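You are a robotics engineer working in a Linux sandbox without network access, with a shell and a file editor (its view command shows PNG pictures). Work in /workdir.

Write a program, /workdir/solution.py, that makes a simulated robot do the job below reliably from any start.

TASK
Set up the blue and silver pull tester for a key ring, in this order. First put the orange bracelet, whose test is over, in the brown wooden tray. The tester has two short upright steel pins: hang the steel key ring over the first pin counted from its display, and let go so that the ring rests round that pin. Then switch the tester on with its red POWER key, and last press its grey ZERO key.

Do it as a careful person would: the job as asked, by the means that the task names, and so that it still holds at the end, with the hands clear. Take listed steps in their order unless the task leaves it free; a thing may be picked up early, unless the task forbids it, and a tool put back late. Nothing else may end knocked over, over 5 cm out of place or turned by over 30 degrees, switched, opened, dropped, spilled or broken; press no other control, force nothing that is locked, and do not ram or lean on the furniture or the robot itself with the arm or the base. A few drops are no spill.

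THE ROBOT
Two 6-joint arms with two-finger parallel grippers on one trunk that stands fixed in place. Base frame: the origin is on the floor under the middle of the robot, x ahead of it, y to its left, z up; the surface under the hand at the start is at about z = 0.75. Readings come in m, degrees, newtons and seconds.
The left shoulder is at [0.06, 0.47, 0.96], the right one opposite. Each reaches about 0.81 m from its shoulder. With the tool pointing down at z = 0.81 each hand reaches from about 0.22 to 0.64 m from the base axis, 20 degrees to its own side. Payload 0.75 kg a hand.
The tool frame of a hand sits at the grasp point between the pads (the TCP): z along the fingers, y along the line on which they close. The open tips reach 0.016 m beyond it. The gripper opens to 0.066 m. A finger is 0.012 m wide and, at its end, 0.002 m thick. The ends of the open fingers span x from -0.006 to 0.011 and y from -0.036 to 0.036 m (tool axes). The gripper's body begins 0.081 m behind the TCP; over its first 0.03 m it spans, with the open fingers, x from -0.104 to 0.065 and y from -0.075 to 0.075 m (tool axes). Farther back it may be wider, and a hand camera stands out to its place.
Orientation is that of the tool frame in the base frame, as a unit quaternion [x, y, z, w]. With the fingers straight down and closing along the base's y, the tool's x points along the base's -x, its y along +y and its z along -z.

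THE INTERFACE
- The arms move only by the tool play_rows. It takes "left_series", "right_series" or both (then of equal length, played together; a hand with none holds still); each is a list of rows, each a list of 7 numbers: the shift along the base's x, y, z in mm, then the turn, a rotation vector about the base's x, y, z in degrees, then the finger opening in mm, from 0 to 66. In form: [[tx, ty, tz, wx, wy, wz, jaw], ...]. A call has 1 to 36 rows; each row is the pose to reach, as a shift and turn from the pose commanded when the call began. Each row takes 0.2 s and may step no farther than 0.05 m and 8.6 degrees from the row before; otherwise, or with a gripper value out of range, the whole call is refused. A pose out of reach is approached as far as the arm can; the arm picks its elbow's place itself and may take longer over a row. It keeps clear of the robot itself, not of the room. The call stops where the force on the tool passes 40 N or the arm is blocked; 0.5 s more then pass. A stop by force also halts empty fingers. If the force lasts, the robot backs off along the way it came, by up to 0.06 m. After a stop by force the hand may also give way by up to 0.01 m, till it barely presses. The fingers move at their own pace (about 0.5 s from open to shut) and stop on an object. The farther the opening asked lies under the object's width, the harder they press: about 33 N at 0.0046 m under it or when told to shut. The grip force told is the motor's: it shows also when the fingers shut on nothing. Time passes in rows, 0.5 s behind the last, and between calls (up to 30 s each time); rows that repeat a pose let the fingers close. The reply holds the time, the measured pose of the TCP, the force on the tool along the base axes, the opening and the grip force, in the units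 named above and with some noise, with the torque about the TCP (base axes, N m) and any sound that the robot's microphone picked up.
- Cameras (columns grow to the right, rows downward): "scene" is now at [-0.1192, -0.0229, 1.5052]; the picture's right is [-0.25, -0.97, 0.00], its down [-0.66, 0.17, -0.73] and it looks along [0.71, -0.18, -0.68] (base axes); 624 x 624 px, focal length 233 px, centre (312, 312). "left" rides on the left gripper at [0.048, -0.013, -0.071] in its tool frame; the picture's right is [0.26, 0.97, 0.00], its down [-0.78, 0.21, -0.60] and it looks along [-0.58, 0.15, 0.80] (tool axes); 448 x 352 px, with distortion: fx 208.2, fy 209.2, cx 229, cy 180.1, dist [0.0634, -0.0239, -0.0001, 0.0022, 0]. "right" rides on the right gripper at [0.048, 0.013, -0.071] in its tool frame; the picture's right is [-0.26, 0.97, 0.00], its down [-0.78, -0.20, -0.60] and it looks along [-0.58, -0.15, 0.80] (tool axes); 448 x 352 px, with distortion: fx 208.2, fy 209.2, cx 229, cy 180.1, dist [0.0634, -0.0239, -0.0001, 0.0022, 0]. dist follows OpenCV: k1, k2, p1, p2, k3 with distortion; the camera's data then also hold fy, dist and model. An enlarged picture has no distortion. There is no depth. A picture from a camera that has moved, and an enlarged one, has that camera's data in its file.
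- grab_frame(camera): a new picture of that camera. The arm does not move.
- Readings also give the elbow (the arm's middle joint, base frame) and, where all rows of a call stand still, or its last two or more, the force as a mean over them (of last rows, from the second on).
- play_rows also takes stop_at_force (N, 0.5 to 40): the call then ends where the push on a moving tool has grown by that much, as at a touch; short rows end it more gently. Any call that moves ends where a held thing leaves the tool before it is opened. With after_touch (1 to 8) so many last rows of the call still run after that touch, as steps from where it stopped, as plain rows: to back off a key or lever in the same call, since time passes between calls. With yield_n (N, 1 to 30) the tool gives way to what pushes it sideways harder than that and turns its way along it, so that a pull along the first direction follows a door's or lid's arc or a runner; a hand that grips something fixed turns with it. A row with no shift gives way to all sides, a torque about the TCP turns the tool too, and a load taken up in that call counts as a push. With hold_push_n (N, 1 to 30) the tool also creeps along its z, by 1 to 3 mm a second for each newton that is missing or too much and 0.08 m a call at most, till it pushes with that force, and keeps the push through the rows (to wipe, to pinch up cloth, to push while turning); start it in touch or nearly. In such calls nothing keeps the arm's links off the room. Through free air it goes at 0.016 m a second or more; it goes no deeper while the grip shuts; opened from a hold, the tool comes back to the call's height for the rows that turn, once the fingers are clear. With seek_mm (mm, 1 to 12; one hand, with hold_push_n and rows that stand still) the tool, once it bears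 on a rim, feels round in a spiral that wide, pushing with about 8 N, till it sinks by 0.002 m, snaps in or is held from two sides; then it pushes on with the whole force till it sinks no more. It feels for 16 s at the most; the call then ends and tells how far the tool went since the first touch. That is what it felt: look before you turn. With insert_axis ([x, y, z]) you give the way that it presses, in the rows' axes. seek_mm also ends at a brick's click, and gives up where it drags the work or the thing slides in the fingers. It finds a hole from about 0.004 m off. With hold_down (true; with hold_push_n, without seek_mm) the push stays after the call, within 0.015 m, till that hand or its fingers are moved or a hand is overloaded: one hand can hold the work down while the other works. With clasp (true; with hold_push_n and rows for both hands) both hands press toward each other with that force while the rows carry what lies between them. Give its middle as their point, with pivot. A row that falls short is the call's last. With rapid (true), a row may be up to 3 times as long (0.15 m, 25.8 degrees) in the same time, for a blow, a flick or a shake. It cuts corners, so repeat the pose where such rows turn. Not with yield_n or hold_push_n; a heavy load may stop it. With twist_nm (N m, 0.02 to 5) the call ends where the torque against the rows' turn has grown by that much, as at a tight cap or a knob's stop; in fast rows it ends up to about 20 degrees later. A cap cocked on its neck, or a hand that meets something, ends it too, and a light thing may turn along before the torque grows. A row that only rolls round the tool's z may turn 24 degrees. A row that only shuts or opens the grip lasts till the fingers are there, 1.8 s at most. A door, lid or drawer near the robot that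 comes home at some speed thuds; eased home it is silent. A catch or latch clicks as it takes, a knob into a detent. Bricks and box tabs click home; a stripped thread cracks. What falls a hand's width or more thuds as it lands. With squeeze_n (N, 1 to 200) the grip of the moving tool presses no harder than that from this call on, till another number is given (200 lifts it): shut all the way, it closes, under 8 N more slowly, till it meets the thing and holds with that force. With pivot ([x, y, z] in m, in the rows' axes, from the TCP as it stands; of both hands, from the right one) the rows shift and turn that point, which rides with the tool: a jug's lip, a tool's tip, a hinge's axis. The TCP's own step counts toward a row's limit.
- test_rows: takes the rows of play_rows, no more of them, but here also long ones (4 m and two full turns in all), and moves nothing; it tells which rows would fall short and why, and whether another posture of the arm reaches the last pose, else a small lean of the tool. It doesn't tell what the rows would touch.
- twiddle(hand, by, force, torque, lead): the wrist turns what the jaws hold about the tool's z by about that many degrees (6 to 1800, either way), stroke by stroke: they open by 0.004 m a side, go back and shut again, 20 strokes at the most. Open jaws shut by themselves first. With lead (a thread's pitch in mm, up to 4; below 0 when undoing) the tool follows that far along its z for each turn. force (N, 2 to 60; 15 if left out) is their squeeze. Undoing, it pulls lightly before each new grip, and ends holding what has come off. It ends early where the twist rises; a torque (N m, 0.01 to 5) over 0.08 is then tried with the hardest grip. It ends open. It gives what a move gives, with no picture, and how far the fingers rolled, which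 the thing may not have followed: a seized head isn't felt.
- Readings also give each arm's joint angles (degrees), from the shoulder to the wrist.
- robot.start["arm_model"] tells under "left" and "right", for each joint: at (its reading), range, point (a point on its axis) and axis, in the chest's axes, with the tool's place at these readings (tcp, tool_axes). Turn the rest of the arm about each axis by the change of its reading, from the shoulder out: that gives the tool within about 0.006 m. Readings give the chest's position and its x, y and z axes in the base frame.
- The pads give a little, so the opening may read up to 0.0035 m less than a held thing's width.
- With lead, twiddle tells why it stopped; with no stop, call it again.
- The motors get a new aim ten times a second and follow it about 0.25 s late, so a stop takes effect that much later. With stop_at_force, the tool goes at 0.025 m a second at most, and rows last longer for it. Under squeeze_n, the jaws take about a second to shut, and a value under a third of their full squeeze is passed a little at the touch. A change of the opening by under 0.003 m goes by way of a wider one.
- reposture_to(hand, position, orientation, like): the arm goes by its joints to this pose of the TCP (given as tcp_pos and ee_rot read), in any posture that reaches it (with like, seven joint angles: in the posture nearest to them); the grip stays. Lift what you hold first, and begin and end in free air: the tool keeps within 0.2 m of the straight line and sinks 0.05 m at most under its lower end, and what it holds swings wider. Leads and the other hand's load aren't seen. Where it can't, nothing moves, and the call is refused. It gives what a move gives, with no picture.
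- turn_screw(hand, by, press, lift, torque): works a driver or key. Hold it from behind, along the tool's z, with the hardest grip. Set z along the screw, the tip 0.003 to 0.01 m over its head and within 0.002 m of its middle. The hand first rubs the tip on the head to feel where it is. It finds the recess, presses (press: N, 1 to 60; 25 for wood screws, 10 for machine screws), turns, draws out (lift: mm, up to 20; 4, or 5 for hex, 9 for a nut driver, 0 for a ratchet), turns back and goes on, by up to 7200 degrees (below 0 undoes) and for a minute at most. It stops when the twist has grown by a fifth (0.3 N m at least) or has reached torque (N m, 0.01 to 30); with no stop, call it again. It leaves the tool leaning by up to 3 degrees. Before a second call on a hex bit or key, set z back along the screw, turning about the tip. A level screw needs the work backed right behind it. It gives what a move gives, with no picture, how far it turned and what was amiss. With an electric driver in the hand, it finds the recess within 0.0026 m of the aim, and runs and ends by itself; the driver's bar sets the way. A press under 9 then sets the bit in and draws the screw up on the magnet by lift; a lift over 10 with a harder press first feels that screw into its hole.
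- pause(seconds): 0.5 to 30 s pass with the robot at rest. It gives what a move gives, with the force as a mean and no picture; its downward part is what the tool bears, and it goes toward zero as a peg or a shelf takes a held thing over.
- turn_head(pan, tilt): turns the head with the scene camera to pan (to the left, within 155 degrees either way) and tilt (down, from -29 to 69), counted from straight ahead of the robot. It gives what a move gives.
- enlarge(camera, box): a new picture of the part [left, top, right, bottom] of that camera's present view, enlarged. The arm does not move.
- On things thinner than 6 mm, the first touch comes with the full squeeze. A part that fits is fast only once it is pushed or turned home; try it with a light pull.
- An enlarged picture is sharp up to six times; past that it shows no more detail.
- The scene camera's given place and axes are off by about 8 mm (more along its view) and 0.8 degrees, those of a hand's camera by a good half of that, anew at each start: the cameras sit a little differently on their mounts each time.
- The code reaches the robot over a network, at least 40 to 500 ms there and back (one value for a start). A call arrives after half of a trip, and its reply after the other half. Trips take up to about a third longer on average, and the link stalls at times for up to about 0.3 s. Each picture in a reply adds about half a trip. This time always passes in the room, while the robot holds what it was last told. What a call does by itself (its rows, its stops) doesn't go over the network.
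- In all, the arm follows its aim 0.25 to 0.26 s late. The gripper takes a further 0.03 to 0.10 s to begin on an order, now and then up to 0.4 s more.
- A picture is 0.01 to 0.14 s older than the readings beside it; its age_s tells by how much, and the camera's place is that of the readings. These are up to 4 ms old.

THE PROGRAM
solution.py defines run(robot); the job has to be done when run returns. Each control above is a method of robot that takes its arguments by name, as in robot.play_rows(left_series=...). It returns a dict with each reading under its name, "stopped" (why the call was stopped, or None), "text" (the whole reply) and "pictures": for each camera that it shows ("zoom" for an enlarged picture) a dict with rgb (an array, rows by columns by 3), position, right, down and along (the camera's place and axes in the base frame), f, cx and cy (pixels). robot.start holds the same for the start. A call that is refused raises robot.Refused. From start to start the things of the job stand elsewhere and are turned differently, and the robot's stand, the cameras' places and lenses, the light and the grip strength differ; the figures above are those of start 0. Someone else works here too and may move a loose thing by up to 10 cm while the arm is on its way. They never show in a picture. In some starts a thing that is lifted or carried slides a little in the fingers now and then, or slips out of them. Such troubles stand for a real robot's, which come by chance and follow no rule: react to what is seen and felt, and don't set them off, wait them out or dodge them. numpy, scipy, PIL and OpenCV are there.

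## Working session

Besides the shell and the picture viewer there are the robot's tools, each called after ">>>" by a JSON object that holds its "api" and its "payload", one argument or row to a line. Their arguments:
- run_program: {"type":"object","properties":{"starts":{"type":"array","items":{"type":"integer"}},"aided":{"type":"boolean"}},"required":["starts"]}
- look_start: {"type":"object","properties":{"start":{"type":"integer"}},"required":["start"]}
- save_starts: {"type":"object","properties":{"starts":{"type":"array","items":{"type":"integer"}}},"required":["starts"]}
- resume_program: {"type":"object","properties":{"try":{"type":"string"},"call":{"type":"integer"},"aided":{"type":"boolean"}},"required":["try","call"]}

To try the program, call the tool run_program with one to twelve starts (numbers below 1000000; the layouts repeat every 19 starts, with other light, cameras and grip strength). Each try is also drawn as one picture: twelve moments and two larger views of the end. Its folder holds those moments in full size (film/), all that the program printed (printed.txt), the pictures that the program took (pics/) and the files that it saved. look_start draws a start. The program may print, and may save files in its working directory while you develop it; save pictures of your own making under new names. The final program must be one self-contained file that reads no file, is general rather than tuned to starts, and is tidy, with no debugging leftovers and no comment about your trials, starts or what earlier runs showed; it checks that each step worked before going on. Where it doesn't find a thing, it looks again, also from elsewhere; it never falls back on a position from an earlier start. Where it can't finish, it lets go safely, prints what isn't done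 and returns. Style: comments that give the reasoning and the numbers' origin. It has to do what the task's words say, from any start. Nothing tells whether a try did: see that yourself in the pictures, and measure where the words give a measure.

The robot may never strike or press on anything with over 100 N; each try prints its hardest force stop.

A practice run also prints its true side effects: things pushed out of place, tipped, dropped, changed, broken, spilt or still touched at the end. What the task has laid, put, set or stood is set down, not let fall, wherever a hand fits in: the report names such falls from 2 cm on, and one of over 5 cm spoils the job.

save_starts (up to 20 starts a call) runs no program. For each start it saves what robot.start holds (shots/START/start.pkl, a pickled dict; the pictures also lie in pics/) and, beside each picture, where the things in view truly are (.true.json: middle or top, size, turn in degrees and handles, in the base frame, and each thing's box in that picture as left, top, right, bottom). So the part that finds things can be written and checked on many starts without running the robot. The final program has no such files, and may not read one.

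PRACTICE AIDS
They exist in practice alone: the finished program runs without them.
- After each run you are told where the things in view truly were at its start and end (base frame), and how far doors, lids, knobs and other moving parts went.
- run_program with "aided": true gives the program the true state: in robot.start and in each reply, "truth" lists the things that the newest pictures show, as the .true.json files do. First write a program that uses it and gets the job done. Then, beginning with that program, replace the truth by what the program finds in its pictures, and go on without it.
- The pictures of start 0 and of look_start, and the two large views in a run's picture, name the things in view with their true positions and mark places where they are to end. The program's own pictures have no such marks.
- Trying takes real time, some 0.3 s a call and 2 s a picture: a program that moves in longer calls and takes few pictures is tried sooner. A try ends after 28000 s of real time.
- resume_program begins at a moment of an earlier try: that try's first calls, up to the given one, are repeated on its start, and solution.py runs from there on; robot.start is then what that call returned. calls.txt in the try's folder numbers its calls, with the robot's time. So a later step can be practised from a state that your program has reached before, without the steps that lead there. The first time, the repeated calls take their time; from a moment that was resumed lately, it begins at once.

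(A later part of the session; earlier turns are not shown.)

```bash
cd /workdir && sed -n 720,1080p solution.py
```

```text
            drawn, found, worst = 255 - self.finger_mask(view, pose), [], 1.0
            for tip in view.pixels(tips):
                score, offset = best_match(cv2.getRectSubPix(seen, (57 + 2 * reach,) * 2, tuple(tip)),
                                           cv2.getRectSubPix(drawn, (57, 57), tuple(tip)))
                found.append(tip + offset[::-1])
                worst = min(worst, score)
            mount = Pose(mount.axes, least_squares(misses, mount.at).x)
        if worst < 0.85 or np.abs(misses(mount.at)).max() > 3:
            return False
        self.mount = mount
        return True

    def locate(self, tester):
        """Learn the arm's error from how its camera sees the tester; tells whether that worked."""
        view, pose = self.look(), self.pose
        # The stated error is some mm and up to 6 degrees. One sighting leaves 4 mm and 1 degree of it.
        spread, reaches = np.repeat([4.0, 1.0], 3), (10, 6, 4, 3, 2)
        if not self.sightings:
            spread, reaches = np.repeat([20.0, 5.0], 3), (10, 8, 6, 4, 3, 2, 2)
            pose = pose.shifted(-TESTER.match(view, tester, top_of("console"), 58, 52, 1.5)[1])

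        def moved(numbers):
            return Pose(turn(numbers[3:]) @ pose.axes, pose.at + numbers[:3])

        numbers, share = TESTER.fit(view, lambda n: (moved(n) * self.mount, tester), spread, reaches)
        if share < 0.7 or np.abs(numbers / spread).max() > 3.5:
            return False
        self.learn(moved(numbers))
        return True

    def learn(self, true):
        """Put the error down to offsets of the joints, so that it carries over to other postures."""
        def costs(numbers):
            # A sighting is good to 1.7 mm and 0.4 degrees. The light wrist joints are off the most,
            # and the last three numbers are the head camera's error in placing the tester.
            misses = [numbers / [1, 1, 1.2, 2.5, 2.5, 2.2, 8, 8, 1]]
            for angles, seen in self.sightings:
                bent = self.chain.forward(angles + numbers[:6])[0]
                misses += [(bent.at + numbers[6:] - seen.at) / 1.7, turn_between(seen.axes, bent.axes) / 0.4]
            return np.concatenate(misses)

        self.sightings.append((self.angles, true))
        self.offsets = least_squares(costs, np.zeros(9), method="lm").x[:6]
        bent = self.chain.forward(self.angles + self.offsets)[0]
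        self.rest = Pose(true.axes @ bent.axes.T, true.at - bent.at)


# ----------------------------------------------------------------------------------- the job

class Job:
    """The four steps, each with its check. The right hand is on the tray's side, the left on the console's."""

    def __init__(self, robot):
        self.head, self.left, self.right = Head(robot), Arm(robot, "left"), Arm(robot, "right")
        self.troubles = (Trouble, robot.Refused)
        self.tester = None
        self.last_key = None        # the key that clicked last
        self.way_back = []          # the poses that a held thing has come through

    def accomplish(self, is_done, act):
        """Act until the step is seen to be done; tells whether it is."""
        for attempt in range(ATTEMPTS + 1):
            try:
                self.survey(attempt)
                if is_done():
                    return True
                if attempt < ATTEMPTS:
                    act()
            except self.troubles as trouble:
                print("Trouble:", trouble)
                self.let_go()
        return False

    def survey(self, attempt):
        """Clear the view and aim the head; after a failure, from another side."""
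        self.left.park()
        self.right.park()
        self.head.turn(*((0, 52), (0, 52), (-15, 48), (15, 48))[attempt % 4])
        self.tester = self.tester or self.head.find_tester()

    def let_go(self):
        """Set a held thing down where it was taken up, and bring the hands clear."""
        way, self.way_back = self.way_back, []
        for arm in (self.left, self.right):
            # Fingers that have just lost their load take a second to shut; then they read zero.
            arm.take(arm.robot.pause(seconds=1))
            if way and arm.jaw == 0 and arm.width > 0.3:
                with contextlib.suppress(*self.troubles):
                    for pose in way[:0:-1]:
                        arm.settle(pose, 8)
                with contextlib.suppress(*self.troubles):
                    arm.touch_down(arm.pose.at_height(way[0].at[2]), 6, proof=LIGHTLY)
                with contextlib.suppress(*self.troubles):
                    arm.grip(arm.width + 16)
            with contextlib.suppress(*self.troubles):
                arm.park()

    def calibrate(self, arm):
        """Once for each arm: find its camera's mount, and then its error at the tester's console."""
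        if arm.sightings:
            return
        arm.jaw = 50.0      # both tips are then well inside the picture
        for pose in arm.lookouts():
            arm.travel(pose)
            if arm.find_mount():
                break
        else:
            raise Trouble(f"the {arm.side} camera does not see its fingertips")
        arm.jaw = 66.0
        console = self.tester(top_of("console"))
        back = max(50, apart(console, arm.shoulder) - 550)      # keeps the elbow bent
        for swing in (15, -10, 35):
            heading = arm.outward(console) + swing * arm.inward
            arm.travel(Pose(hand_axes(heading, 10), console + turn(UP * heading) @ [-back, 0, 55 + back / 4]))
            if arm.locate(self.tester):
                return
        raise Trouble(f"the {arm.side} camera does not see the tester")

    # Finding things

    def on_desk(self, thing):
        """Where the head sees a thing on the desk, or None: first all over it, then enlarged."""
        centre = BENCH
        for half, search in ((520, 500), (100, 15)):
            score, centre = thing.find(self.head.look(centre, half).blank(self.tester, OBSTACLES), centre, search)
        return centre if score > thing.seen else None

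    def on_deck(self):
        """Where the head sees the ring on the tester's deck, which is 100 wide, or None."""
        view = self.head.look(self.tester.at, 115).blank(self.tester, higher_than(DECK_Z))
        score, centre = RING_BY_GLINT.find(view, self.tester(top_of("deck")), 105)
        return centre if score > RING_BY_GLINT.seen and abs(self.tester.inverse()(centre)[0]) < 55 else None

    def seek_by_hand(self, thing, arm):
        """Search the desk with a hand's camera."""
        self.calibrate(arm)
        for pose in arm.lookouts():
            arm.travel(pose)
            score, centre = thing.find(arm.look(), pose.at * [1, 1, 0], 200)
            if score > thing.seen:
                return centre
        raise Trouble(f"the {thing.name} is not seen")

    def find_ring(self):
        """The ring as it looks where it lies, and its centre. One that has slipped may be on the tester."""
        centre = self.on_deck()
        if centre is not None:
            return RING_BY_GLINT, centre
        centre = self.on_desk(RING)
        if centre is not None:
            return RING, centre
        # From the desk up to the deck's front edge, a ring of 29 leans by asin(18 / 29).
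        leaning = dataclasses.replace(RING_BY_GLINT, tilt=self.tester.axes @ [0, -38, 0], seen=0.33)
        front = self.tester([-61, 0, DECK_Z / 2])
        score, centre = leaning.find(self.head.look(front, 115), front, 90)
        if score > leaning.seen and 0 < centre[2] < DECK_Z:
            return leaning, centre
        return RING, self.seek_by_hand(RING, self.left)

    # Handling things

    def highest(self, start, end, radius):
        """The tester's greatest height within a radius of the line between two points."""
        points = self.tester.inverse()(np.linspace(start, end, 40))[:, None, :2]
        gaps = np.maximum(OBSTACLES[:, 0:4:2] - points, points - OBSTACLES[:, 1:4:2]).max(-1)
        return OBSTACLES[(gaps < radius).any(0), 5].max(initial=0)

    def plan_grasp(self, arm, thing, centre, lean, gate, tray):
        """The heading to grip a thing with, a pose to look at it from, and the height to carry it at."""
        # Carried 15 above what is in the way, a thing that slips out does not fall far.
        low = max(gate.at[2], self.highest(centre, gate.at, 1.5 * thing.radius) + 15 + sole(lean))
        headings = sorted(np.arange(-35, 176, 15) * arm.inward, key=lambda one: abs(one - bearing(gate.axes[:, 2])))
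        for (height, margin), heading in itertools.product(((low, 24), (low, 10), (110, 10)), headings):
            grasp = thing.grasp(centre, heading, lean)
            if tray and abs(beyond_rim(tray, grasp.at)) < 30:
                continue        # the fingers would take the rim along
            # With little lean the camera looks down steeply, so an error in height matters little.
            hover = Pose(hand_axes(heading, 10), grasp.at + turn(UP * heading) @ [-20, 0, 35 + thing.radius])
            way = [hover.at_height(120), hover, grasp.at_height(centre[2] + thing.clearance), grasp,
                   grasp.at_height(height), gate.at_height(height)]
            if arm.manages(way, self.tester, centre[2], margin):
                return heading, hover, height
        raise Trouble(f"the {thing.name} is out of the hand's reach")

    def pick_up(self, arm, thing, centre, lean, gate, tray=None):
        """Look at a thing from close by, grip it with the fingers' ends on its support, and carry it to gate."""
        def look():
            return arm.look().blank(self.tester, higher_than(support))

        arm.jaw, support = 48.0, centre[2]      # leaves 7 on either side of the ring
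        heading, hover, height = self.plan_grasp(arm, thing, centre, lean, gate, tray)
        arm.travel(hover)
        arm.settle(hover, 8)
        score, centre = thing.find(look(), centre, 22)
        if score < thing.seen:
            raise Trouble(f"the {thing.name} is no longer where it was")
        for _ in range(3):
            grasp = thing.grasp(centre, heading, lean)
            arm.settle(grasp.at_height(support + thing.clearance), 4)
            if arm.touch_down(grasp, 8) > 10:
                raise Trouble(f"the fingers do not get down beside the {thing.name}")
            if thing is BRACELET:
                break
            # Seen at a slant, an error in height looks like one in place, and now the height is known.
            # Its shadow makes the lying ring look 1.5 lower. It must lie within the pads' width.
            meant = centre + arm.pose.at - grasp.at
            score, centre = RING_BY_GLINT.find(look(), meant - UP * 1.5, 10)
            centre[2] = meant[2]
            if score < RING_BY_GLINT.seen or (np.abs((centre - meant) @ turn(UP * heading))[:2] < [3.2, 5]).all():
                break
            arm.settle(arm.pose.shifted(UP * 15), 4)
        else:
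            raise Trouble("the fingers do not come to stand on both sides of the ring")
        self.way_back = [grasp]
        arm.grip(0, squeeze_n=thing.squeeze)
        if not thing.widths[0] < arm.width < thing.widths[1]:
            self.release(arm, 48)
            raise Trouble(f"the fingers missed the {thing.name}")
        self.carry(arm, grasp.at_height(height), gate.at_height(height), gate)

    def carry(self, arm, *poses, within=6):
        """Take the held thing through the poses, and check at each that it is still there."""
        for pose in poses:
            self.way_back.append(pose)
            arm.settle(pose, within)
            if arm.width < 2:
                raise Trouble(f"the {arm.side} hand has lost its load")

    def release(self, arm, jaw):
        self.way_back = []
        arm.grip(jaw)

    # The bracelet

    def bracelet_in_tray(self):
        tray, view = self.head.find_tray()
        score, centre = BRACELET.find(view, tray(UP * TRAY_FLOOR[2]), 130)
        return score > BRACELET.seen and beyond_rim(tray, centre) < -BRACELET.radius

    def stow_bracelet(self):
        arm = self.right
        tray, view = self.head.find_tray()
        centre = self.on_desk(BRACELET)
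        if centre is None:
            centre = self.seek_by_hand(BRACELET, arm)
        self.calibrate(arm)
        spot = free_spot(view, tray, arm.shoulder)
        # The tray lies at the end of the arm's reach. The bracelet is gripped with the lean that is
        # needed there, so that it arrives level. Near the shoulder, the hand leans across the arm.
        lean, outward = arm.lean_for(spot), arm.outward(spot)
        ahead = turn(UP * outward)[:, 0]
        # The way leads 42 over the desk, which clears the tray's rim and the small things before it.
        gate = BRACELET.grasp(arm.shoulder * [1, 1, 0] + 330 * ahead + UP * 42, outward + 70, lean)
        porch = BRACELET.grasp(spot - 190 * ahead + UP * 44, outward + 40, lean)
        seat = BRACELET.grasp(spot, outward + 15, lean)
        self.pick_up(arm, BRACELET, centre, lean, gate, tray)
        self.carry(arm, porch, within=3)
        if not self.head.tray_stays(tray):
            raise Trouble("the tray is no longer where it was")
        # The stretched arm goes out in one slow move: a correction would turn its joints back.
        arm.move(seat.at_height(porch.at[2] + 4), step=8)
        # The bracelet may droop, so that a touch is due early; above the rim's height it is not in.
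        if arm.touch_down(seat, 3, due=20, proof=LIGHTLY) > 24:
            raise Trouble("the bracelet does not get down into the tray")
        self.release(arm, 28)       # the inner finger stays clear of the far wall

    # The ring

    def ring_round_pin(self):
        """Round the pin, the ring's centre is within 7 of it; beside the pin, 22 away or more."""
        centre = self.on_deck()
        return centre is not None and apart(centre, self.tester.at) < 9

    def lay_flat(self, ring, centre):
        """Take a ring that lies against the tester, and lay it on the open desk before it."""
        arm, lean = self.left, 30       # so that the fingers' backs pass the console
        seat = ring.grasp(self.tester([-114, 5, 0]), bearing(self.tester.axes[:, 0]), lean)
        self.pick_up(arm, ring, centre, lean, seat.shifted(UP * 20))
        arm.touch_down(seat, 3, due=12, proof=LIGHTLY)
        self.release(arm, 48)

    def hang_ring(self):
        arm, tester = self.left, self.tester
        ring, centre = self.find_ring()
        self.calibrate(arm)
        if ring is not RING_BY_GLINT and self.highest(centre, centre, 26) > 0:      # a finger would stand on it
            self.lay_flat(ring, centre)
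            return
        # The fingers close nearly across the deck, so neither comes near the second pin.
        lean, heading = arm.lean_for(tester.at), bearing(tester.axes[:, 0]) - 70
        axes = hand_axes(heading, lean)
        self.pick_up(arm, ring, centre, lean, Pose(axes, tester([-105, 5, 40])))
        # The ring shifts as it is gripped. Its place in the hand, and the hand's place as seen from
        # just before the pin, leave only the last 40 mm to the joints' readings.
        score, centre = RING_BY_GLINT.find(arm.look(BETWEEN_FINGERS), arm.pose.at - UP * sole(lean), 12)
        if score < 0.3:
            raise Trouble("the ring is not seen level between the fingers")
        held = arm.pose.inverse()(centre)
        self.carry(arm, Pose(axes, tester([-38, 15, PIN_TOP + 18])))
        arm.locate(tester)
        seat = Pose(axes, tester([0, 1.5, DECK_Z]) - axes @ held)       # a little away from the second pin
        self.carry(arm, seat.at_height(PIN_TOP + 15), within=3)
        if arm.touch_down(seat, 3, proof=LIGHTLY) > 10:
            raise Trouble("the ring does not go down over the pin")
        self.release(arm, 41)

    # The keys

    def display_lit(self):
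        """The display is blank when off; when on, its dark figures cover about a quarter of it."""
        middle = top_of("display")
        seen = self.head.look(self.tester(middle), 100).colours(self.tester(grid(10, 24, 0.5) + middle))[..., 1]
        return np.mean(seen < 0.65 * np.percentile(seen, 85)) > 0.08

    def press(self, key):
        """Press a key with the shut fingertips until it clicks."""
        arm, top = self.left, self.tester(top_of(key))
        lean = arm.lean_for(top)
        on_key = Pose(hand_axes(arm.outward(top), lean), top + UP * sole(lean))
        self.calibrate(arm)
        arm.jaw = 66.0
        arm.travel(on_key.shifted(-60 * on_key.axes[:, 2]))
        if not arm.locate(self.tester):
            raise Trouble(f"the left camera does not see the {key} key")
        arm.grip(0)
        arm.settle(on_key.shifted(UP * 14), 2.5)
        self.last_key = None
        arm.move(on_key.shifted(UP * 4), step=5)
        # The soft arm builds up its push step by step. A key gives at well under 22 N, friction included.
        for _ in range(10):
            if "click" in arm.heard or arm.upward_force > 22:
                break
            arm.push(3)
        if "click" in arm.heard:
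            self.last_key, at_click = key, arm.upward_force
            for _ in range(3):      # on to the end of the key's travel, where the force rises
                if arm.upward_force < at_click + 2.5:
                    arm.push(2)
        arm.move(on_key.shifted(UP * 45), step=12)

    def switch_on(self):
        self.press("POWER")

    def zeroed(self):
        """The unloaded tester shows zero either way, so the key's click is the proof."""
        return self.last_key == "ZERO" and self.display_lit()

    def zero(self):
        self.press("ZERO" if self.display_lit() else "POWER")


def run(robot):
    job = Job(robot)
    steps = [("put the bracelet in the tray", job.bracelet_in_tray, job.stow_bracelet),
             ("hang the ring over the first pin", job.ring_round_pin, job.hang_ring),
             ("switch the tester on", job.display_lit, job.switch_on),
             ("press ZERO", job.zeroed, job.zero)]
    # The order is part of the job, so it ends at the first step that cannot be done.
    while steps and job.accomplish(*steps[0][1:]):
        steps.pop(0)
    print("Not done: " + "; ".join(name for name, _, _ in steps) if steps else "All four steps are done.")
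```

>>> {"api": "run_program", "payload": {
  "starts": [39,40,41,42,43,44,45,46,47,48],
  "aided": false
}}

```text
start 39: the program ran to its end; ended at 260 s after 159 calls; force stops 0; side effects: none; picture: runs/027_start39/film.png
truly, at the start (base frame, m): orange bracelet middle [0.239, -0.16, 0.759], turned 168.0 degrees; wooden tray top [0.715, -0.28, 0.754], turned -90.0 degrees; large key ring middle [0.256, 0.122, 0.752], turned -133.0 degrees; tester pins top [0.525, 0.08, 0.768], turned -90.0 degrees; tester power key middle [0.501, 0.202, 0.798], slid to -0.0 (shut 0.0, open 0.002); tester zero key middle [0.501, 0.17, 0.798], slid to -0.0 (shut 0.0, open 0.002); tester slide middle [0.525, -0.003, 0.789], slid to -0.0 (shut 0.0, open 0.045); counter clear key middle [0.506, -0.164, 0.787], slid to -0.0 (shut 0.0, open 0.002); counter add key middle [0.506, -0.196, 0.787], slid to -0.0 (shut 0.0, open 0.002); tally counter middle [0.52, -0.18, 0.767], turned -90.0 degrees; fuser plunger middle [0.6, 0.33, 0.886], slid to -0.0 (shut 0.0, open 0.022); black buckle middle [0.528, -0.316, 0.754], turned -20.0 degrees; jig slider middle [0.685, 0.0, 0.783], slid to 0.0 (shut 0.0, open 0.08); bracelet jig middle [0.685, 0.02, 0.784], turned -90.0 degrees
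truly, at the end (base frame, m): orange bracelet middle [0.742, -0.25, 0.764], turned 41.0 degrees; wooden tray top [0.715, -0.279, 0.754], turned -90.0 degrees; large key ring middle [0.529, 0.092, 0.77], turned -91.0 degrees; tester pins top [0.525, 0.08, 0.768], turned -90.0 degrees; tester power key middle [0.501, 0.202, 0.798], slid to -0.0 (shut 0.0, open 0.002); tester zero key middle [0.501, 0.17, 0.798], slid to -0.0 (shut 0.0, open 0.002); order card middle [0.31, 0.7, 0.75], turned -86.0 degrees; rubber stamp middle [0.5, 0.64, 0.789], turned -80.0 degrees; length of olive paracord middle [0.478, -0.643, 0.752]; length of olive paracord middle [0.466, -0.663, 0.752]; fuser power key middle [0.57, 0.475, 0.792], slid to -0.0 (shut 0.0, open 0.002); lighter button middle [0.348, -0.786, 0.755], slid to -0.0 (shut 0.0, open 0.004); yellow lighter middle [0.313, -0.795, 0.756], turned -177.0 degrees; ink pad middle [0.43, 0.78, 0.757], turned -90.0 degrees; blue zip pull middle [0.485, 0.388, 0.754], turned -85.0 degrees; length of olive paracord middle [0.529, -0.605, 0.752]
truly, parts that move: tester power key slides from 0 (shut) to 2 (open) mm: -0 at the start, -0 to 1.5 on the way, -0 at the end; tester zero key slides from 0 (shut) to 2 (open) mm: -0 at the start, -0 to 1.5 on the way, -0 at the end; tester slide slides from 0 (shut) to 45 (open) mm: -0 at the start, -0 to -0 on the way, -0 at the end; counter clear key slides from 0 (shut) to 2 (open) mm: -0 at the start, -0 to -0 on the way, -0 at the end; counter add key slides from 0 (shut) to 2 (open) mm: -0 at the start, -0 to -0 on the way, -0 at the end; fuser plunger slides from 0 (shut) to 22 (open) mm: -0 at the start, -0 to -0 on the way, -0 at the end; jig slider slides from 0 (shut) to 80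 (open) mm: 0 at the start, 0 to 0 on the way, 0 at the end; fuser power key slides from 0 (shut) to 2 (open) mm: -0 at the start, -0 to -0 on the way, -0 at the end
All four steps are done.

start 40: the program ran to its end; ended at 200 s after 151 calls; force stops 0; side effects: none; picture: runs/027_start40/film.png
truly, at the start (base frame, m): orange bracelet middle [0.263, -0.217, 0.759], turned 136.0 degrees; wooden tray top [0.715, -0.28, 0.754], turned -90.0 degrees; large key ring middle [0.265, 0.045, 0.752], turned -84.0 degrees; tester pins top [0.525, 0.08, 0.768], turned -90.0 degrees; tester power key middle [0.501, 0.202, 0.798], slid to -0.0 (shut 0.0, open 0.002); tester zero key middle [0.501, 0.17, 0.798], slid to -0.0 (shut 0.0, open 0.002); fuser plunger middle [0.6, 0.33, 0.886], slid to -0.0 (shut 0.0, open 0.022); blue zip pull middle [0.485, 0.388, 0.754], turned -85.0 degrees; tester slide middle [0.525, -0.003, 0.789], slid to -0.0 (shut 0.0, open 0.045); cord end fuser middle [0.6, 0.4, 0.813], turned -90.0 degrees; counter clear key middle [0.506, -0.164, 0.787], slid to -0.0 (shut 0.0, open 0.002); counter add key middle [0.506, -0.196, 0.787], slid to -0.0 (shut 0.0, open 0.002); fuser power key middle [0.57, 0.475, 0.792], slid to -0.0 (shut 0.0, open 0.002); tally counter middle [0.52, -0.18, 0.767], turned -90.0 degrees; bracelet jig middle [0.685, 0.02, 0.784], turned -90.0 degrees; jig slider middle [0.685, 0.0, 0.783], slid to 0.0 (shut 0.0, open 0.08)
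truly, at the end (base frame, m): orange bracelet middle [0.749, -0.246, 0.764], turned 38.0 degrees; wooden tray top [0.715, -0.279, 0.754], turned -90.0 degrees; large key ring middle [0.528, 0.094, 0.77], turned -92.0 degrees; tester pins top [0.525, 0.08, 0.768], turned -90.0 degrees; tester power key middle [0.501, 0.202, 0.798], slid to -0.0 (shut 0.0, open 0.002); tester zero key middle [0.501, 0.17, 0.798], slid to -0.0 (shut 0.0, open 0.002); order card middle [0.31, 0.7, 0.75], turned -86.0 degrees; rubber stamp middle [0.5, 0.64, 0.789], turned -80.0 degrees; length of olive paracord middle [0.478, -0.643, 0.752]; length of olive paracord middle [0.466, -0.663, 0.752]; blue zip pull middle [0.485, 0.388, 0.754], turned -85.0 degrees; lighter button middle [0.348, -0.786, 0.755], slid to -0.0 (shut 0.0, open 0.004); yellow lighter middle [0.313, -0.795, 0.756], turned -177.0 degrees; fuser plunger middle [0.6, 0.33, 0.886], slid to -0.0 (shut 0.0, open 0.022); ink pad middle [0.43, 0.78, 0.757], turned -90.0 degrees; length of olive paracord middle [0.53, -0.604, 0.752]
truly, parts that move: tester power key slides from 0 (shut) to 2 (open) mm: -0 at the start, -0 to 1.5 on the way, -0 at the end; tester zero key slides from 0 (shut) to 2 (open) mm: -0 at the start, -0 to 1.5 on the way, -0 at the end; fuser plunger slides from 0 (shut) to 22 (open) mm: -0 at the start, -0 to -0 on the way, -0 at the end; tester slide slides from 0 (shut) to 45 (open) mm: -0 at the start, -0 to -0 on the way, -0 at the end; counter clear key slides from 0 (shut) to 2 (open) mm: -0 at the start, -0 to -0 on the way, -0 at the end; counter add key slides from 0 (shut) to 2 (open) mm: -0 at the start, -0 to -0 on the way, -0 at the end; fuser power key slides from 0 (shut) to 2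 (open) mm: -0 at the start, -0 to -0 on the way, -0 at the end; jig slider slides from 0 (shut) to 80 (open) mm: 0 at the start, 0 to 0 on the way, 0 at the end
All four steps are done.

start 41: the program ran to its end; ended at 235 s after 155 calls; force stops 0; side effects: none; picture: runs/027_start41/film.png
truly, at the start (base frame, m): orange bracelet middle [0.32, -0.182, 0.759], turned -26.0 degrees; wooden tray top [0.715, -0.28, 0.754], turned -90.0 degrees; large key ring middle [0.234, 0.084, 0.752], turned -8.0 degrees; tester pins top [0.525, 0.08, 0.768], turned -90.0 degrees; tester power key middle [0.501, 0.202, 0.798], slid to -0.0 (shut 0.0, open 0.002); tester zero key middle [0.501, 0.17, 0.798], slid to -0.0 (shut 0.0, open 0.002); counter clear key middle [0.506, -0.164, 0.787], slid to -0.0 (shut 0.0, open 0.002); counter add key middle [0.506, -0.196, 0.787], slid to -0.0 (shut 0.0, open 0.002); tester slide middle [0.525, -0.003, 0.789], slid to -0.0 (shut 0.0, open 0.045); tally counter middle [0.52, -0.18, 0.767], turned -90.0 degrees; black buckle middle [0.528, -0.316, 0.754], turned -20.0 degrees; fuser plunger middle [0.6, 0.33, 0.886], slid to -0.0 (shut 0.0, open 0.022); jig slider middle [0.685, 0.0, 0.783], slid to 0.0 (shut 0.0, open 0.08); tan zip pull middle [0.64, -0.287, 0.759], turned -96.0 degrees
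truly, at the end (base frame, m): orange bracelet middle [0.742, -0.25, 0.764], turned -91.0 degrees; wooden tray top [0.715, -0.279, 0.754], turned -90.0 degrees; large key ring middle [0.524, 0.095, 0.77], turned 68.0 degrees; tester pins top [0.525, 0.08, 0.768], turned -90.0 degrees; tester power key middle [0.501, 0.202, 0.798], slid to -0.0 (shut 0.0, open 0.002); tester zero key middle [0.501, 0.17, 0.798], slid to -0.0 (shut 0.0, open 0.002); order card middle [0.31, 0.7, 0.75], turned -86.0 degrees; rubber stamp middle [0.5, 0.64, 0.789], turned -80.0 degrees; length of olive paracord middle [0.478, -0.643, 0.752]; length of olive paracord middle [0.466, -0.663, 0.752]; fuser power key middle [0.57, 0.475, 0.792], slid to -0.0 (shut 0.0, open 0.002); ink pad middle [0.43, 0.78, 0.757], turned -90.0 degrees; lighter button middle [0.348, -0.786, 0.755], slid to -0.0 (shut 0.0, open 0.004); blue zip pull middle [0.485, 0.388, 0.754], turned -85.0 degrees; yellow lighter middle [0.313, -0.795, 0.756], turned -177.0 degrees; length of olive paracord middle [0.53, -0.604, 0.752]
truly, parts that move: tester power key slides from 0 (shut) to 2 (open) mm: -0 at the start, -0 to 1.5 on the way, -0 at the end; tester zero key slides from 0 (shut) to 2 (open) mm: -0 at the start, -0 to 1.5 on the way, -0 at the end; counter clear key slides from 0 (shut) to 2 (open) mm: -0 at the start, -0 to -0 on the way, -0 at the end; counter add key slides from 0 (shut) to 2 (open) mm: -0 at the start, -0 to -0 on the way, -0 at the end; tester slide slides from 0 (shut) to 45 (open) mm: -0 at the start, -0 to -0 on the way, -0 at the end; fuser plunger slides from 0 (shut) to 22 (open) mm: -0 at the start, -0 to -0 on the way, -0 at the end; jig slider slides from 0 (shut) to 80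 (open) mm: 0 at the start, 0 to 0 on the way, 0 at the end; fuser power key slides from 0 (shut) to 2 (open) mm: -0 at the start, -0 to -0 on the way, -0 at the end
All four steps are done.

start 42: the program ran to its end; ended at 225 s after 160 calls; force stops 0; side effects: none; picture: runs/027_start42/film.png
truly, at the start (base frame, m): orange bracelet middle [0.354, -0.247, 0.759], turned 109.0 degrees; wooden tray top [0.665, -0.28, 0.754], turned -90.0 degrees; tester pins top [0.475, 0.08, 0.768], turned -90.0 degrees; tester power key middle [0.451, 0.202, 0.798], slid to -0.0 (shut 0.0, open 0.002); tester zero key middle [0.451, 0.17, 0.798], slid to -0.0 (shut 0.0, open 0.002); counter clear key middle [0.456, -0.164, 0.787], slid to -0.0 (shut 0.0, open 0.002); counter add key middle [0.456, -0.196, 0.787], slid to -0.0 (shut 0.0, open 0.002); tester slide middle [0.475, -0.003, 0.789], slid to -0.0 (shut 0.0, open 0.045); tally counter middle [0.47, -0.18, 0.767], turned -90.0 degrees; fuser plunger middle [0.55, 0.33, 0.886], slid to -0.0 (shut 0.0, open 0.022); blue zip pull middle [0.435, 0.388, 0.754], turned -85.0 degrees; black buckle middle [0.478, -0.316, 0.754], turned -20.0 degrees; black buckle tongue middle [0.472, -0.332, 0.754], turned -20.0 degrees; jig slider middle [0.635, 0.0, 0.783], slid to 0.0 (shut 0.0, open 0.08); cord end fuser middle [0.55, 0.4, 0.813], turned -90.0 degrees; tan zip pull middle [0.59, -0.287, 0.759], turned -96.0 degrees
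truly, at the end (base frame, m): orange bracelet middle [0.693, -0.241, 0.764], turned 57.0 degrees; wooden tray top [0.665, -0.281, 0.754], turned -90.0 degrees; large key ring middle [0.481, 0.093, 0.77], turned 45.0 degrees; tester pins top [0.475, 0.08, 0.768], turned -90.0 degrees; tester power key middle [0.451, 0.202, 0.798], slid to -0.0 (shut 0.0, open 0.002); tester zero key middle [0.451, 0.17, 0.798], slid to -0.0 (shut 0.0, open 0.002); rubber stamp middle [0.45, 0.64, 0.789], turned -80.0 degrees; order card middle [0.26, 0.7, 0.75], turned -86.0 degrees; fuser power key middle [0.52, 0.475, 0.792], slid to -0.0 (shut 0.0, open 0.002); length of olive paracord middle [0.428, -0.643, 0.752]; length of olive paracord middle [0.416, -0.663, 0.752]; fuser plunger middle [0.55, 0.33, 0.886], slid to -0.0 (shut 0.0, open 0.022); blue zip pull middle [0.435, 0.388, 0.754], turned -85.0 degrees; length of olive paracord middle [0.479, -0.605, 0.752]; ink pad middle [0.38, 0.78, 0.757], turned -90.0 degrees; red bead middle [0.636, 0.697, 0.897], turned -90.0 degrees
truly, parts that move: tester power key slides from 0 (shut) to 2 (open) mm: -0 at the start, -0 to 1.5 on the way, -0 at the end; tester zero key slides from 0 (shut) to 2 (open) mm: -0 at the start, -0 to 1.5 on the way, -0 at the end; counter clear key slides from 0 (shut) to 2 (open) mm: -0 at the start, -0 to -0 on the way, -0 at the end; counter add key slides from 0 (shut) to 2 (open) mm: -0 at the start, -0 to -0 on the way, -0 at the end; tester slide slides from 0 (shut) to 45 (open) mm: -0 at the start, -0 to -0 on the way, -0 at the end; fuser plunger slides from 0 (shut) to 22 (open) mm: -0 at the start, -0 to -0 on the way, -0 at the end; jig slider slides from 0 (shut) to 80 (open) mm: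 0 at the start, 0 to 0 on the way, 0 at the end; fuser power key slides from 0 (shut) to 2 (open) mm: -0 at the start, -0 to -0 on the way, -0 at the end
All four steps are done.

start 43: the program ran to its end; ended at 205 s after 152 calls; force stops 0; side effects: none; picture: runs/027_start43/film.png
truly, at the start (base frame, m): orange bracelet middle [0.253, -0.06, 0.759], turned 58.0 degrees; wooden tray top [0.715, -0.28, 0.754], turned -90.0 degrees; large key ring middle [0.359, 0.139, 0.752], turned 175.0 degrees; tester pins top [0.525, 0.08, 0.768], turned -90.0 degrees; tester power key middle [0.501, 0.202, 0.798], slid to -0.0 (shut 0.0, open 0.002); tester zero key middle [0.501, 0.17, 0.798], slid to -0.0 (shut 0.0, open 0.002); fuser plunger middle [0.6, 0.33, 0.886], slid to -0.0 (shut 0.0, open 0.022); counter clear key middle [0.506, -0.164, 0.787], slid to -0.0 (shut 0.0, open 0.002); counter add key middle [0.506, -0.196, 0.787], slid to -0.0 (shut 0.0, open 0.002); tester slide middle [0.525, -0.003, 0.789], slid to -0.0 (shut 0.0, open 0.045); blue zip pull middle [0.485, 0.388, 0.754], turned -85.0 degrees; tally counter middle [0.52, -0.18, 0.767], turned -90.0 degrees; cord end fuser middle [0.6, 0.4, 0.813], turned -90.0 degrees; fuser power key middle [0.57, 0.475, 0.792], slid to -0.0 (shut 0.0, open 0.002)
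truly, at the end (base frame, m): orange bracelet middle [0.751, -0.251, 0.764], turned -44.0 degrees; wooden tray top [0.715, -0.28, 0.754], turned -90.0 degrees; large key ring middle [0.527, 0.095, 0.77], turned 178.0 degrees; tester pins top [0.525, 0.08, 0.768], turned -90.0 degrees; tester power key middle [0.501, 0.202, 0.798], slid to -0.0 (shut 0.0, open 0.002); tester zero key middle [0.501, 0.17, 0.798], slid to -0.0 (shut 0.0, open 0.002); order card middle [0.31, 0.7, 0.75], turned -86.0 degrees; rubber stamp middle [0.5, 0.64, 0.789], turned -80.0 degrees; length of olive paracord middle [0.478, -0.643, 0.752]; length of olive paracord middle [0.466, -0.663, 0.752]; fuser power key middle [0.57, 0.475, 0.792], slid to -0.0 (shut 0.0, open 0.002); blue zip pull middle [0.485, 0.388, 0.754], turned -85.0 degrees; ink pad middle [0.43, 0.78, 0.757], turned -90.0 degrees; lighter button middle [0.348, -0.786, 0.755], slid to -0.0 (shut 0.0, open 0.004); yellow lighter middle [0.313, -0.795, 0.756], turned -177.0 degrees; length of olive paracord middle [0.529, -0.605, 0.752]
truly, parts that move: tester power key slides from 0 (shut) to 2 (open) mm: -0 at the start, -0 to 1.5 on the way, -0 at the end; tester zero key slides from 0 (shut) to 2 (open) mm: -0 at the start, -0 to 1.5 on the way, -0 at the end; fuser plunger slides from 0 (shut) to 22 (open) mm: -0 at the start, -0 to -0 on the way, -0 at the end; counter clear key slides from 0 (shut) to 2 (open) mm: -0 at the start, -0 to -0 on the way, -0 at the end; counter add key slides from 0 (shut) to 2 (open) mm: -0 at the start, -0 to -0 on the way, -0 at the end; tester slide slides from 0 (shut) to 45 (open) mm: -0 at the start, -0 to -0 on the way, -0 at the end; fuser power key slides from 0 (shut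) to 2 (open) mm: -0 at the start, -0 to -0 on the way, -0 at the end; jig slider slides from 0 (shut) to 80 (open) mm: 0 at the start, 0 to 0 on the way, 0 at the end
All four steps are done.

start 44: the program ran to its end; ended at 284 s after 229 calls; force stops 0; side effects: none; picture: runs/027_start44/film.png
truly, at the start (base frame, m): orange bracelet middle [0.246, -0.1, 0.759], turned 128.0 degrees; wooden tray top [0.665, -0.33, 0.754], turned -90.0 degrees; tester pins top [0.475, 0.03, 0.768], turned -90.0 degrees; tester power key middle [0.451, 0.152, 0.798], slid to -0.0 (shut 0.0, open 0.002); tester zero key middle [0.451, 0.12, 0.798], slid to -0.0 (shut 0.0, open 0.002); counter clear key middle [0.456, -0.214, 0.787], slid to -0.0 (shut 0.0, open 0.002); counter add key middle [0.456, -0.246, 0.787], slid to -0.0 (shut 0.0, open 0.002); tester slide middle [0.475, -0.053, 0.789], slid to -0.0 (shut 0.0, open 0.045); tally counter middle [0.47, -0.23, 0.767], turned -90.0 degrees; fuser plunger middle [0.55, 0.28, 0.886], slid to -0.0 (shut 0.0, open 0.022); black buckle middle [0.478, -0.366, 0.754], turned -20.0 degrees; black buckle tongue middle [0.472, -0.382, 0.754], turned -20.0 degrees; jig slider middle [0.635, -0.05, 0.783], slid to 0.0 (shut 0.0, open 0.08); blue zip pull middle [0.435, 0.338, 0.754], turned -85.0 degrees; tan zip pull middle [0.59, -0.337, 0.759], turned -96.0 degrees; bracelet jig middle [0.635, -0.03, 0.784], turned -90.0 degrees
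truly, at the end (base frame, m): orange bracelet middle [0.693, -0.291, 0.764], turned 9.0 degrees; wooden tray top [0.664, -0.329, 0.754], turned -90.0 degrees; large key ring middle [0.478, 0.041, 0.77], turned -156.0 degrees; tester pins top [0.475, 0.03, 0.768], turned -90.0 degrees; tester power key middle [0.451, 0.152, 0.798], slid to -0.0 (shut 0.0, open 0.002); tester zero key middle [0.451, 0.12, 0.798], slid to -0.0 (shut 0.0, open 0.002); rubber stamp middle [0.45, 0.59, 0.789], turned -80.0 degrees; order card middle [0.26, 0.65, 0.75], turned -86.0 degrees; ink pad middle [0.38, 0.73, 0.757], turned -90.0 degrees; fuser power key middle [0.52, 0.425, 0.792], slid to -0.0 (shut 0.0, open 0.002); length of olive paracord middle [0.428, -0.693, 0.752]; length of olive paracord middle [0.416, -0.713, 0.752]; length of olive paracord middle [0.48, -0.654, 0.752]; blue zip pull middle [0.435, 0.338, 0.754], turned -85.0 degrees; black bead middle [0.627, 0.744, 0.897], turned -90.0 degrees; length of olive paracord middle [0.537, -0.607, 0.752]
truly, parts that move: tester power key slides from 0 (shut) to 2 (open) mm: -0 at the start, -0 to 1.5 on the way, -0 at the end; tester zero key slides from 0 (shut) to 2 (open) mm: -0 at the start, -0 to 1.5 on the way, -0 at the end; counter clear key slides from 0 (shut) to 2 (open) mm: -0 at the start, -0 to -0 on the way, -0 at the end; counter add key slides from 0 (shut) to 2 (open) mm: -0 at the start, -0 to -0 on the way, -0 at the end; tester slide slides from 0 (shut) to 45 (open) mm: -0 at the start, -0 to -0 on the way, -0 at the end; fuser plunger slides from 0 (shut) to 22 (open) mm: -0 at the start, -0 to -0 on the way, -0 at the end; jig slider slides from 0 (shut) to 80 (open) mm: 0 at the start, 0 to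 0 on the way, 0 at the end; fuser power key slides from 0 (shut) to 2 (open) mm: -0 at the start, -0 to -0 on the way, -0 at the end
Trouble: stopped in row 5 (left hand): the held thing left the tool; the commanded pose is now the measured one
Trouble: stopped in row 14 (left hand): the held thing left the tool; the commanded pose is now the measured one
All four steps are done.

start 45: the program ran to its end; ended at 207 s after 153 calls; force stops 0; side effects: none; picture: runs/027_start45/film.png
truly, at the start (base frame, m): orange bracelet middle [0.339, -0.03, 0.759], turned -120.0 degrees; wooden tray top [0.665, -0.28, 0.754], turned -90.0 degrees; large key ring middle [0.277, 0.223, 0.752], turned -4.0 degrees; tester pins top [0.475, 0.08, 0.768], turned -90.0 degrees; tester power key middle [0.451, 0.202, 0.798], slid to -0.0 (shut 0.0, open 0.002); tester zero key middle [0.451, 0.17, 0.798], slid to -0.0 (shut 0.0, open 0.002); fuser plunger middle [0.55, 0.33, 0.886], slid to -0.0 (shut 0.0, open 0.022); tester slide middle [0.475, -0.003, 0.789], slid to -0.0 (shut 0.0, open 0.045); counter clear key middle [0.456, -0.164, 0.787], slid to -0.0 (shut 0.0, open 0.002); blue zip pull middle [0.435, 0.388, 0.754], turned -85.0 degrees; counter add key middle [0.456, -0.196, 0.787], slid to -0.0 (shut 0.0, open 0.002); cord end fuser middle [0.55, 0.4, 0.813], turned -90.0 degrees; tally counter middle [0.47, -0.18, 0.767], turned -90.0 degrees; fuser power key middle [0.52, 0.475, 0.792], slid to -0.0 (shut 0.0, open 0.002); jig slider middle [0.635, 0.0, 0.783], slid to 0.0 (shut 0.0, open 0.08); bracelet jig middle [0.635, 0.02, 0.784], turned -90.0 degrees
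truly, at the end (base frame, m): orange bracelet middle [0.694, -0.247, 0.764], turned -164.0 degrees; wooden tray top [0.665, -0.28, 0.754], turned -90.0 degrees; large key ring middle [0.477, 0.091, 0.77], turned -3.0 degrees; tester pins top [0.475, 0.08, 0.768], turned -90.0 degrees; tester power key middle [0.451, 0.202, 0.798], slid to -0.0 (shut 0.0, open 0.002); tester zero key middle [0.451, 0.17, 0.798], slid to -0.0 (shut 0.0, open 0.002); rubber stamp middle [0.45, 0.64, 0.789], turned -80.0 degrees; order card middle [0.26, 0.7, 0.75], turned -86.0 degrees; fuser power key middle [0.52, 0.475, 0.792], slid to -0.0 (shut 0.0, open 0.002); length of olive paracord middle [0.428, -0.643, 0.752]; length of olive paracord middle [0.416, -0.663, 0.752]; fuser plunger middle [0.55, 0.33, 0.886], slid to -0.0 (shut 0.0, open 0.022); blue zip pull middle [0.435, 0.388, 0.754], turned -85.0 degrees; ink pad middle [0.38, 0.78, 0.757], turned -90.0 degrees; length of olive paracord middle [0.479, -0.605, 0.752]; lighter button middle [0.298, -0.786, 0.755], slid to -0.0 (shut 0.0, open 0.004)
truly, parts that move: tester power key slides from 0 (shut) to 2 (open) mm: -0 at the start, -0 to 1.5 on the way, -0 at the end; tester zero key slides from 0 (shut) to 2 (open) mm: -0 at the start, -0 to 1.5 on the way, -0 at the end; fuser plunger slides from 0 (shut) to 22 (open) mm: -0 at the start, -0 to -0 on the way, -0 at the end; tester slide slides from 0 (shut) to 45 (open) mm: -0 at the start, -0 to -0 on the way, -0 at the end; counter clear key slides from 0 (shut) to 2 (open) mm: -0 at the start, -0 to -0 on the way, -0 at the end; counter add key slides from 0 (shut) to 2 (open) mm: -0 at the start, -0 to -0 on the way, -0 at the end; fuser power key slides from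 0 (shut) to 2 (open) mm: -0 at the start, -0 to -0 on the way, -0 at the end; jig slider slides from 0 (shut) to 80 (open) mm: 0 at the start, 0 to 0 on the way, 0 at the end
All four steps are done.

start 46: the program ran to its end; ended at 232 s after 155 calls; force stops 0; side effects: none; picture: runs/027_start46/film.png
truly, at the start (base frame, m): orange bracelet middle [0.274, -0.168, 0.759], turned -44.0 degrees; wooden tray top [0.665, -0.23, 0.754], turned -90.0 degrees; large key ring middle [0.335, 0.251, 0.752], turned 4.0 degrees; tester pins top [0.475, 0.13, 0.768], turned -90.0 degrees; tester power key middle [0.451, 0.252, 0.798], slid to -0.0 (shut 0.0, open 0.002); tester zero key middle [0.451, 0.22, 0.798], slid to -0.0 (shut 0.0, open 0.002); counter clear key middle [0.456, -0.114, 0.787], slid to -0.0 (shut 0.0, open 0.002); counter add key middle [0.456, -0.146, 0.787], slid to -0.0 (shut 0.0, open 0.002); tally counter middle [0.47, -0.13, 0.767], turned -90.0 degrees; tester slide middle [0.475, 0.047, 0.789], slid to -0.0 (shut 0.0, open 0.045); black buckle middle [0.478, -0.266, 0.754], turned -20.0 degrees; fuser plunger middle [0.55, 0.38, 0.886], slid to -0.0 (shut 0.0, open 0.022); jig slider middle [0.635, 0.05, 0.783], slid to 0.0 (shut 0.0, open 0.08); tan zip pull middle [0.59, -0.237, 0.759], turned -96.0 degrees; red zip pull middle [0.63, -0.217, 0.759], turned -82.0 degrees; bracelet jig middle [0.635, 0.07, 0.784], turned -90.0 degrees
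truly, at the end (base frame, m): orange bracelet middle [0.692, -0.202, 0.764], turned -136.0 degrees; wooden tray top [0.665, -0.23, 0.754], turned -90.0 degrees; large key ring middle [0.479, 0.143, 0.77], turned -2.0 degrees; tester pins top [0.475, 0.13, 0.768], turned -90.0 degrees; tester power key middle [0.451, 0.252, 0.798], slid to -0.0 (shut 0.0, open 0.002); tester zero key middle [0.451, 0.22, 0.798], slid to -0.0 (shut 0.0, open 0.002); rubber stamp middle [0.45, 0.69, 0.789], turned -80.0 degrees; fuser power key middle [0.52, 0.525, 0.792], slid to -0.0 (shut 0.0, open 0.002); fuser plunger middle [0.55, 0.38, 0.886], slid to -0.0 (shut 0.0, open 0.022); length of olive paracord middle [0.416, -0.613, 0.752]; length of olive paracord middle [0.428, -0.593, 0.752]; blue zip pull middle [0.435, 0.438, 0.754], turned -85.0 degrees; order card middle [0.26, 0.75, 0.75], turned -86.0 degrees; lighter button middle [0.298, -0.736, 0.755], slid to -0.0 (shut 0.0, open 0.004); yellow lighter middle [0.263, -0.745, 0.756], turned -177.0 degrees; length of olive paracord middle [0.479, -0.555, 0.752]
truly, parts that move: tester power key slides from 0 (shut) to 2 (open) mm: -0 at the start, -0 to 1.5 on the way, -0 at the end; tester zero key slides from 0 (shut) to 2 (open) mm: -0 at the start, -0 to 1.5 on the way, -0 at the end; counter clear key slides from 0 (shut) to 2 (open) mm: -0 at the start, -0 to -0 on the way, -0 at the end; counter add key slides from 0 (shut) to 2 (open) mm: -0 at the start, -0 to -0 on the way, -0 at the end; tester slide slides from 0 (shut) to 45 (open) mm: -0 at the start, -0 to -0 on the way, -0 at the end; fuser plunger slides from 0 (shut) to 22 (open) mm: -0 at the start, -0 to -0 on the way, -0 at the end; jig slider slides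 from 0 (shut) to 80 (open) mm: 0 at the start, 0 to 0 on the way, 0 at the end; fuser power key slides from 0 (shut) to 2 (open) mm: -0 at the start, -0 to -0 on the way, -0 at the end
All four steps are done.

start 47: the program ran to its end; ended at 237 s after 144 calls; force stops 0; side effects: none; picture: runs/027_start47/film.png
truly, at the start (base frame, m): orange bracelet middle [0.359, -0.11, 0.759], turned -165.0 degrees; wooden tray top [0.715, -0.33, 0.754], turned -90.0 degrees; large key ring middle [0.296, 0.054, 0.752], turned -144.0 degrees; tester pins top [0.525, 0.03, 0.768], turned -90.0 degrees; tester power key middle [0.501, 0.152, 0.798], slid to -0.0 (shut 0.0, open 0.002); tester zero key middle [0.501, 0.12, 0.798], slid to -0.0 (shut 0.0, open 0.002); tester slide middle [0.525, -0.053, 0.789], slid to -0.0 (shut 0.0, open 0.045); counter clear key middle [0.506, -0.214, 0.787], slid to -0.0 (shut 0.0, open 0.002); counter add key middle [0.506, -0.246, 0.787], slid to -0.0 (shut 0.0, open 0.002); fuser plunger middle [0.6, 0.28, 0.886], slid to -0.0 (shut 0.0, open 0.022); tally counter middle [0.52, -0.23, 0.767], turned -90.0 degrees; blue zip pull middle [0.485, 0.338, 0.754], turned -85.0 degrees
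truly, at the end (base frame, m): orange bracelet middle [0.743, -0.301, 0.764], turned 135.0 degrees; wooden tray top [0.716, -0.33, 0.754], turned -90.0 degrees; large key ring middle [0.525, 0.042, 0.77], turned -135.0 degrees; tester pins top [0.525, 0.03, 0.768], turned -90.0 degrees; tester power key middle [0.501, 0.152, 0.798], slid to -0.0 (shut 0.0, open 0.002); tester zero key middle [0.501, 0.12, 0.798], slid to -0.0 (shut 0.0, open 0.002); order card middle [0.31, 0.65, 0.75], turned -86.0 degrees; rubber stamp middle [0.5, 0.59, 0.789], turned -80.0 degrees; ink pad middle [0.43, 0.73, 0.757], turned -90.0 degrees; length of olive paracord middle [0.478, -0.693, 0.752]; length of olive paracord middle [0.466, -0.713, 0.752]; fuser power key middle [0.57, 0.425, 0.792], slid to -0.0 (shut 0.0, open 0.002); length of olive paracord middle [0.53, -0.654, 0.752]; red bead middle [0.685, 0.647, 0.897], turned -90.0 degrees; red bead middle [0.681, 0.669, 0.897], turned -90.0 degrees; blue zip pull middle [0.485, 0.338, 0.754], turned -85.0 degrees
truly, parts that move: tester power key slides from 0 (shut) to 2 (open) mm: -0 at the start, -0 to 1.5 on the way, -0 at the end; tester zero key slides from 0 (shut) to 2 (open) mm: -0 at the start, -0 to 1.5 on the way, -0 at the end; tester slide slides from 0 (shut) to 45 (open) mm: -0 at the start, -0 to -0 on the way, -0 at the end; counter clear key slides from 0 (shut) to 2 (open) mm: -0 at the start, -0 to -0 on the way, -0 at the end; counter add key slides from 0 (shut) to 2 (open) mm: -0 at the start, -0 to -0 on the way, -0 at the end; fuser plunger slides from 0 (shut) to 22 (open) mm: -0 at the start, -0 to -0 on the way, -0 at the end; fuser power key slides from 0 (shut) to 2 (open) mm: -0 at the start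, -0 to -0 on the way, -0 at the end; jig slider slides from 0 (shut) to 80 (open) mm: 0 at the start, 0 to 0 on the way, 0 at the end
All four steps are done.

start 48: the program ran to its end; ended at 206 s after 145 calls; force stops 0; side effects: none; picture: runs/027_start48/film.png
truly, at the start (base frame, m): orange bracelet middle [0.347, -0.258, 0.759], turned -136.0 degrees; wooden tray top [0.665, -0.28, 0.754], turned -90.0 degrees; large key ring middle [0.318, 0.188, 0.752], turned 122.0 degrees; tester pins top [0.475, 0.08, 0.768], turned -90.0 degrees; tester power key middle [0.451, 0.202, 0.798], slid to -0.0 (shut 0.0, open 0.002); tester zero key middle [0.451, 0.17, 0.798], slid to -0.0 (shut 0.0, open 0.002); fuser plunger middle [0.55, 0.33, 0.886], slid to -0.0 (shut 0.0, open 0.022); counter clear key middle [0.456, -0.164, 0.787], slid to -0.0 (shut 0.0, open 0.002); counter add key middle [0.456, -0.196, 0.787], slid to -0.0 (shut 0.0, open 0.002); tester slide middle [0.475, -0.003, 0.789], slid to -0.0 (shut 0.0, open 0.045); tally counter middle [0.47, -0.18, 0.767], turned -90.0 degrees; blue zip pull middle [0.435, 0.388, 0.754], turned -85.0 degrees; cord end fuser middle [0.55, 0.4, 0.813], turned -90.0 degrees; black buckle middle [0.478, -0.316, 0.754], turned -20.0 degrees; fuser power key middle [0.52, 0.475, 0.792], slid to -0.0 (shut 0.0, open 0.002); jig slider middle [0.635, 0.0, 0.783], slid to 0.0 (shut 0.0, open 0.08)
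truly, at the end (base frame, m): orange bracelet middle [0.695, -0.248, 0.764], turned 168.0 degrees; wooden tray top [0.665, -0.281, 0.754], turned -90.0 degrees; large key ring middle [0.478, 0.092, 0.77], turned 134.0 degrees; tester pins top [0.475, 0.08, 0.768], turned -90.0 degrees; tester power key middle [0.451, 0.202, 0.798], slid to -0.0 (shut 0.0, open 0.002); tester zero key middle [0.451, 0.17, 0.798], slid to -0.0 (shut 0.0, open 0.002); rubber stamp middle [0.45, 0.64, 0.789], turned -80.0 degrees; order card middle [0.26, 0.7, 0.75], turned -86.0 degrees; fuser power key middle [0.52, 0.475, 0.792], slid to -0.0 (shut 0.0, open 0.002); length of olive paracord middle [0.428, -0.643, 0.752]; length of olive paracord middle [0.416, -0.663, 0.752]; fuser plunger middle [0.55, 0.33, 0.886], slid to -0.0 (shut 0.0, open 0.022); blue zip pull middle [0.435, 0.388, 0.754], turned -85.0 degrees; length of olive paracord middle [0.479, -0.605, 0.752]; ink pad middle [0.38, 0.78, 0.757], turned -90.0 degrees; lighter button middle [0.298, -0.786, 0.755], slid to -0.0 (shut 0.0, open 0.004)
truly, parts that move: tester power key slides from 0 (shut) to 2 (open) mm: -0 at the start, -0 to 1.5 on the way, -0 at the end; tester zero key slides from 0 (shut) to 2 (open) mm: -0 at the start, -0 to 1.5 on the way, -0 at the end; fuser plunger slides from 0 (shut) to 22 (open) mm: -0 at the start, -0 to -0 on the way, -0 at the end; counter clear key slides from 0 (shut) to 2 (open) mm: -0 at the start, -0 to -0 on the way, -0 at the end; counter add key slides from 0 (shut) to 2 (open) mm: -0 at the start, -0 to -0 on the way, -0 at the end; tester slide slides from 0 (shut) to 45 (open) mm: -0 at the start, -0 to -0 on the way, -0 at the end; fuser power key slides from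 0 (shut) to 2 (open) mm: -0 at the start, -0 to -0 on the way, -0 at the end; jig slider slides from 0 (shut) to 80 (open) mm: 0 at the start, 0 to 0 on the way, 0 at the end
All four steps are done.
```

```bash
cd /workdir && ls runs/027_start44 runs/027_start44/film && ls runs/027_start44/pics | grep -v json | tail -20 && tail -12 runs/027_start44/calls.txt | cut -c1-200; cat dev/disp.py; du -sh runs; df -h . | tail -1
```

```text
runs/027_start44:
calls.txt
film
film.png
pics
printed.txt
solution.py

runs/027_start44/film:
00_0s.png
01_25s.png
02_44s.png
03_68s.png
04_84s.png
05_106s.png
06_133s.png
07_157s.png
08_197s.png
09_230s.png
10_257s.png
11_284s.png
168_zoom.png
169_zoom.png
170_zoom.png
171_zoom.png
176_zoom.png
188_zoom.png
194_zoom.png
196_zoom.png
217_scene.png
218_zoom.png
220_scene.png
221_zoom.png
223_zoom.png
238_scene.png
239_zoom.png
241_scene.png
242_zoom.png
244_zoom.png
257_scene.png
258_zoom.png
218 269.7 s play_rows
219 270.7 s play_rows
220 271.9 s play_rows
221 272.9 s play_rows
222 273.8 s play_rows
223 274.8 s play_rows
224 276.4 s play_rows
225 277.8 s play_rows
226 283.1 s play_rows
227 284.2 s turn_head
228 284.3 s grab_frame
229 284.4 s enlarge
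import sys,pickle; sys.path.insert(0,'dev')
from util import *
import re
ims=[];lab=[]
for d in sorted(glob.glob(f'runs/{sys.argv[1]}*')):
    L=pickle.load(open(d+'/rec.pkl','rb'))
    cs=[int(l.split()[0]) for l in open(d+'/log.txt') if 'display_lit True' in l]
    for c in (cs[0],cs[-1]):
        im=L[c][2]['pictures']['zoom']['rgb'];h,w=im.shape[:2]
        ims.append(cv2.resize(im[int(h*.38):int(h*.62),int(w*.34):int(w*.66)],(200,150)));lab.append(d[-7:]+':'+str(c))
sheet(ims,6,labels=lab)
7.2G	runs
/dev/vda        252G  8.6G   73G  11% /
```

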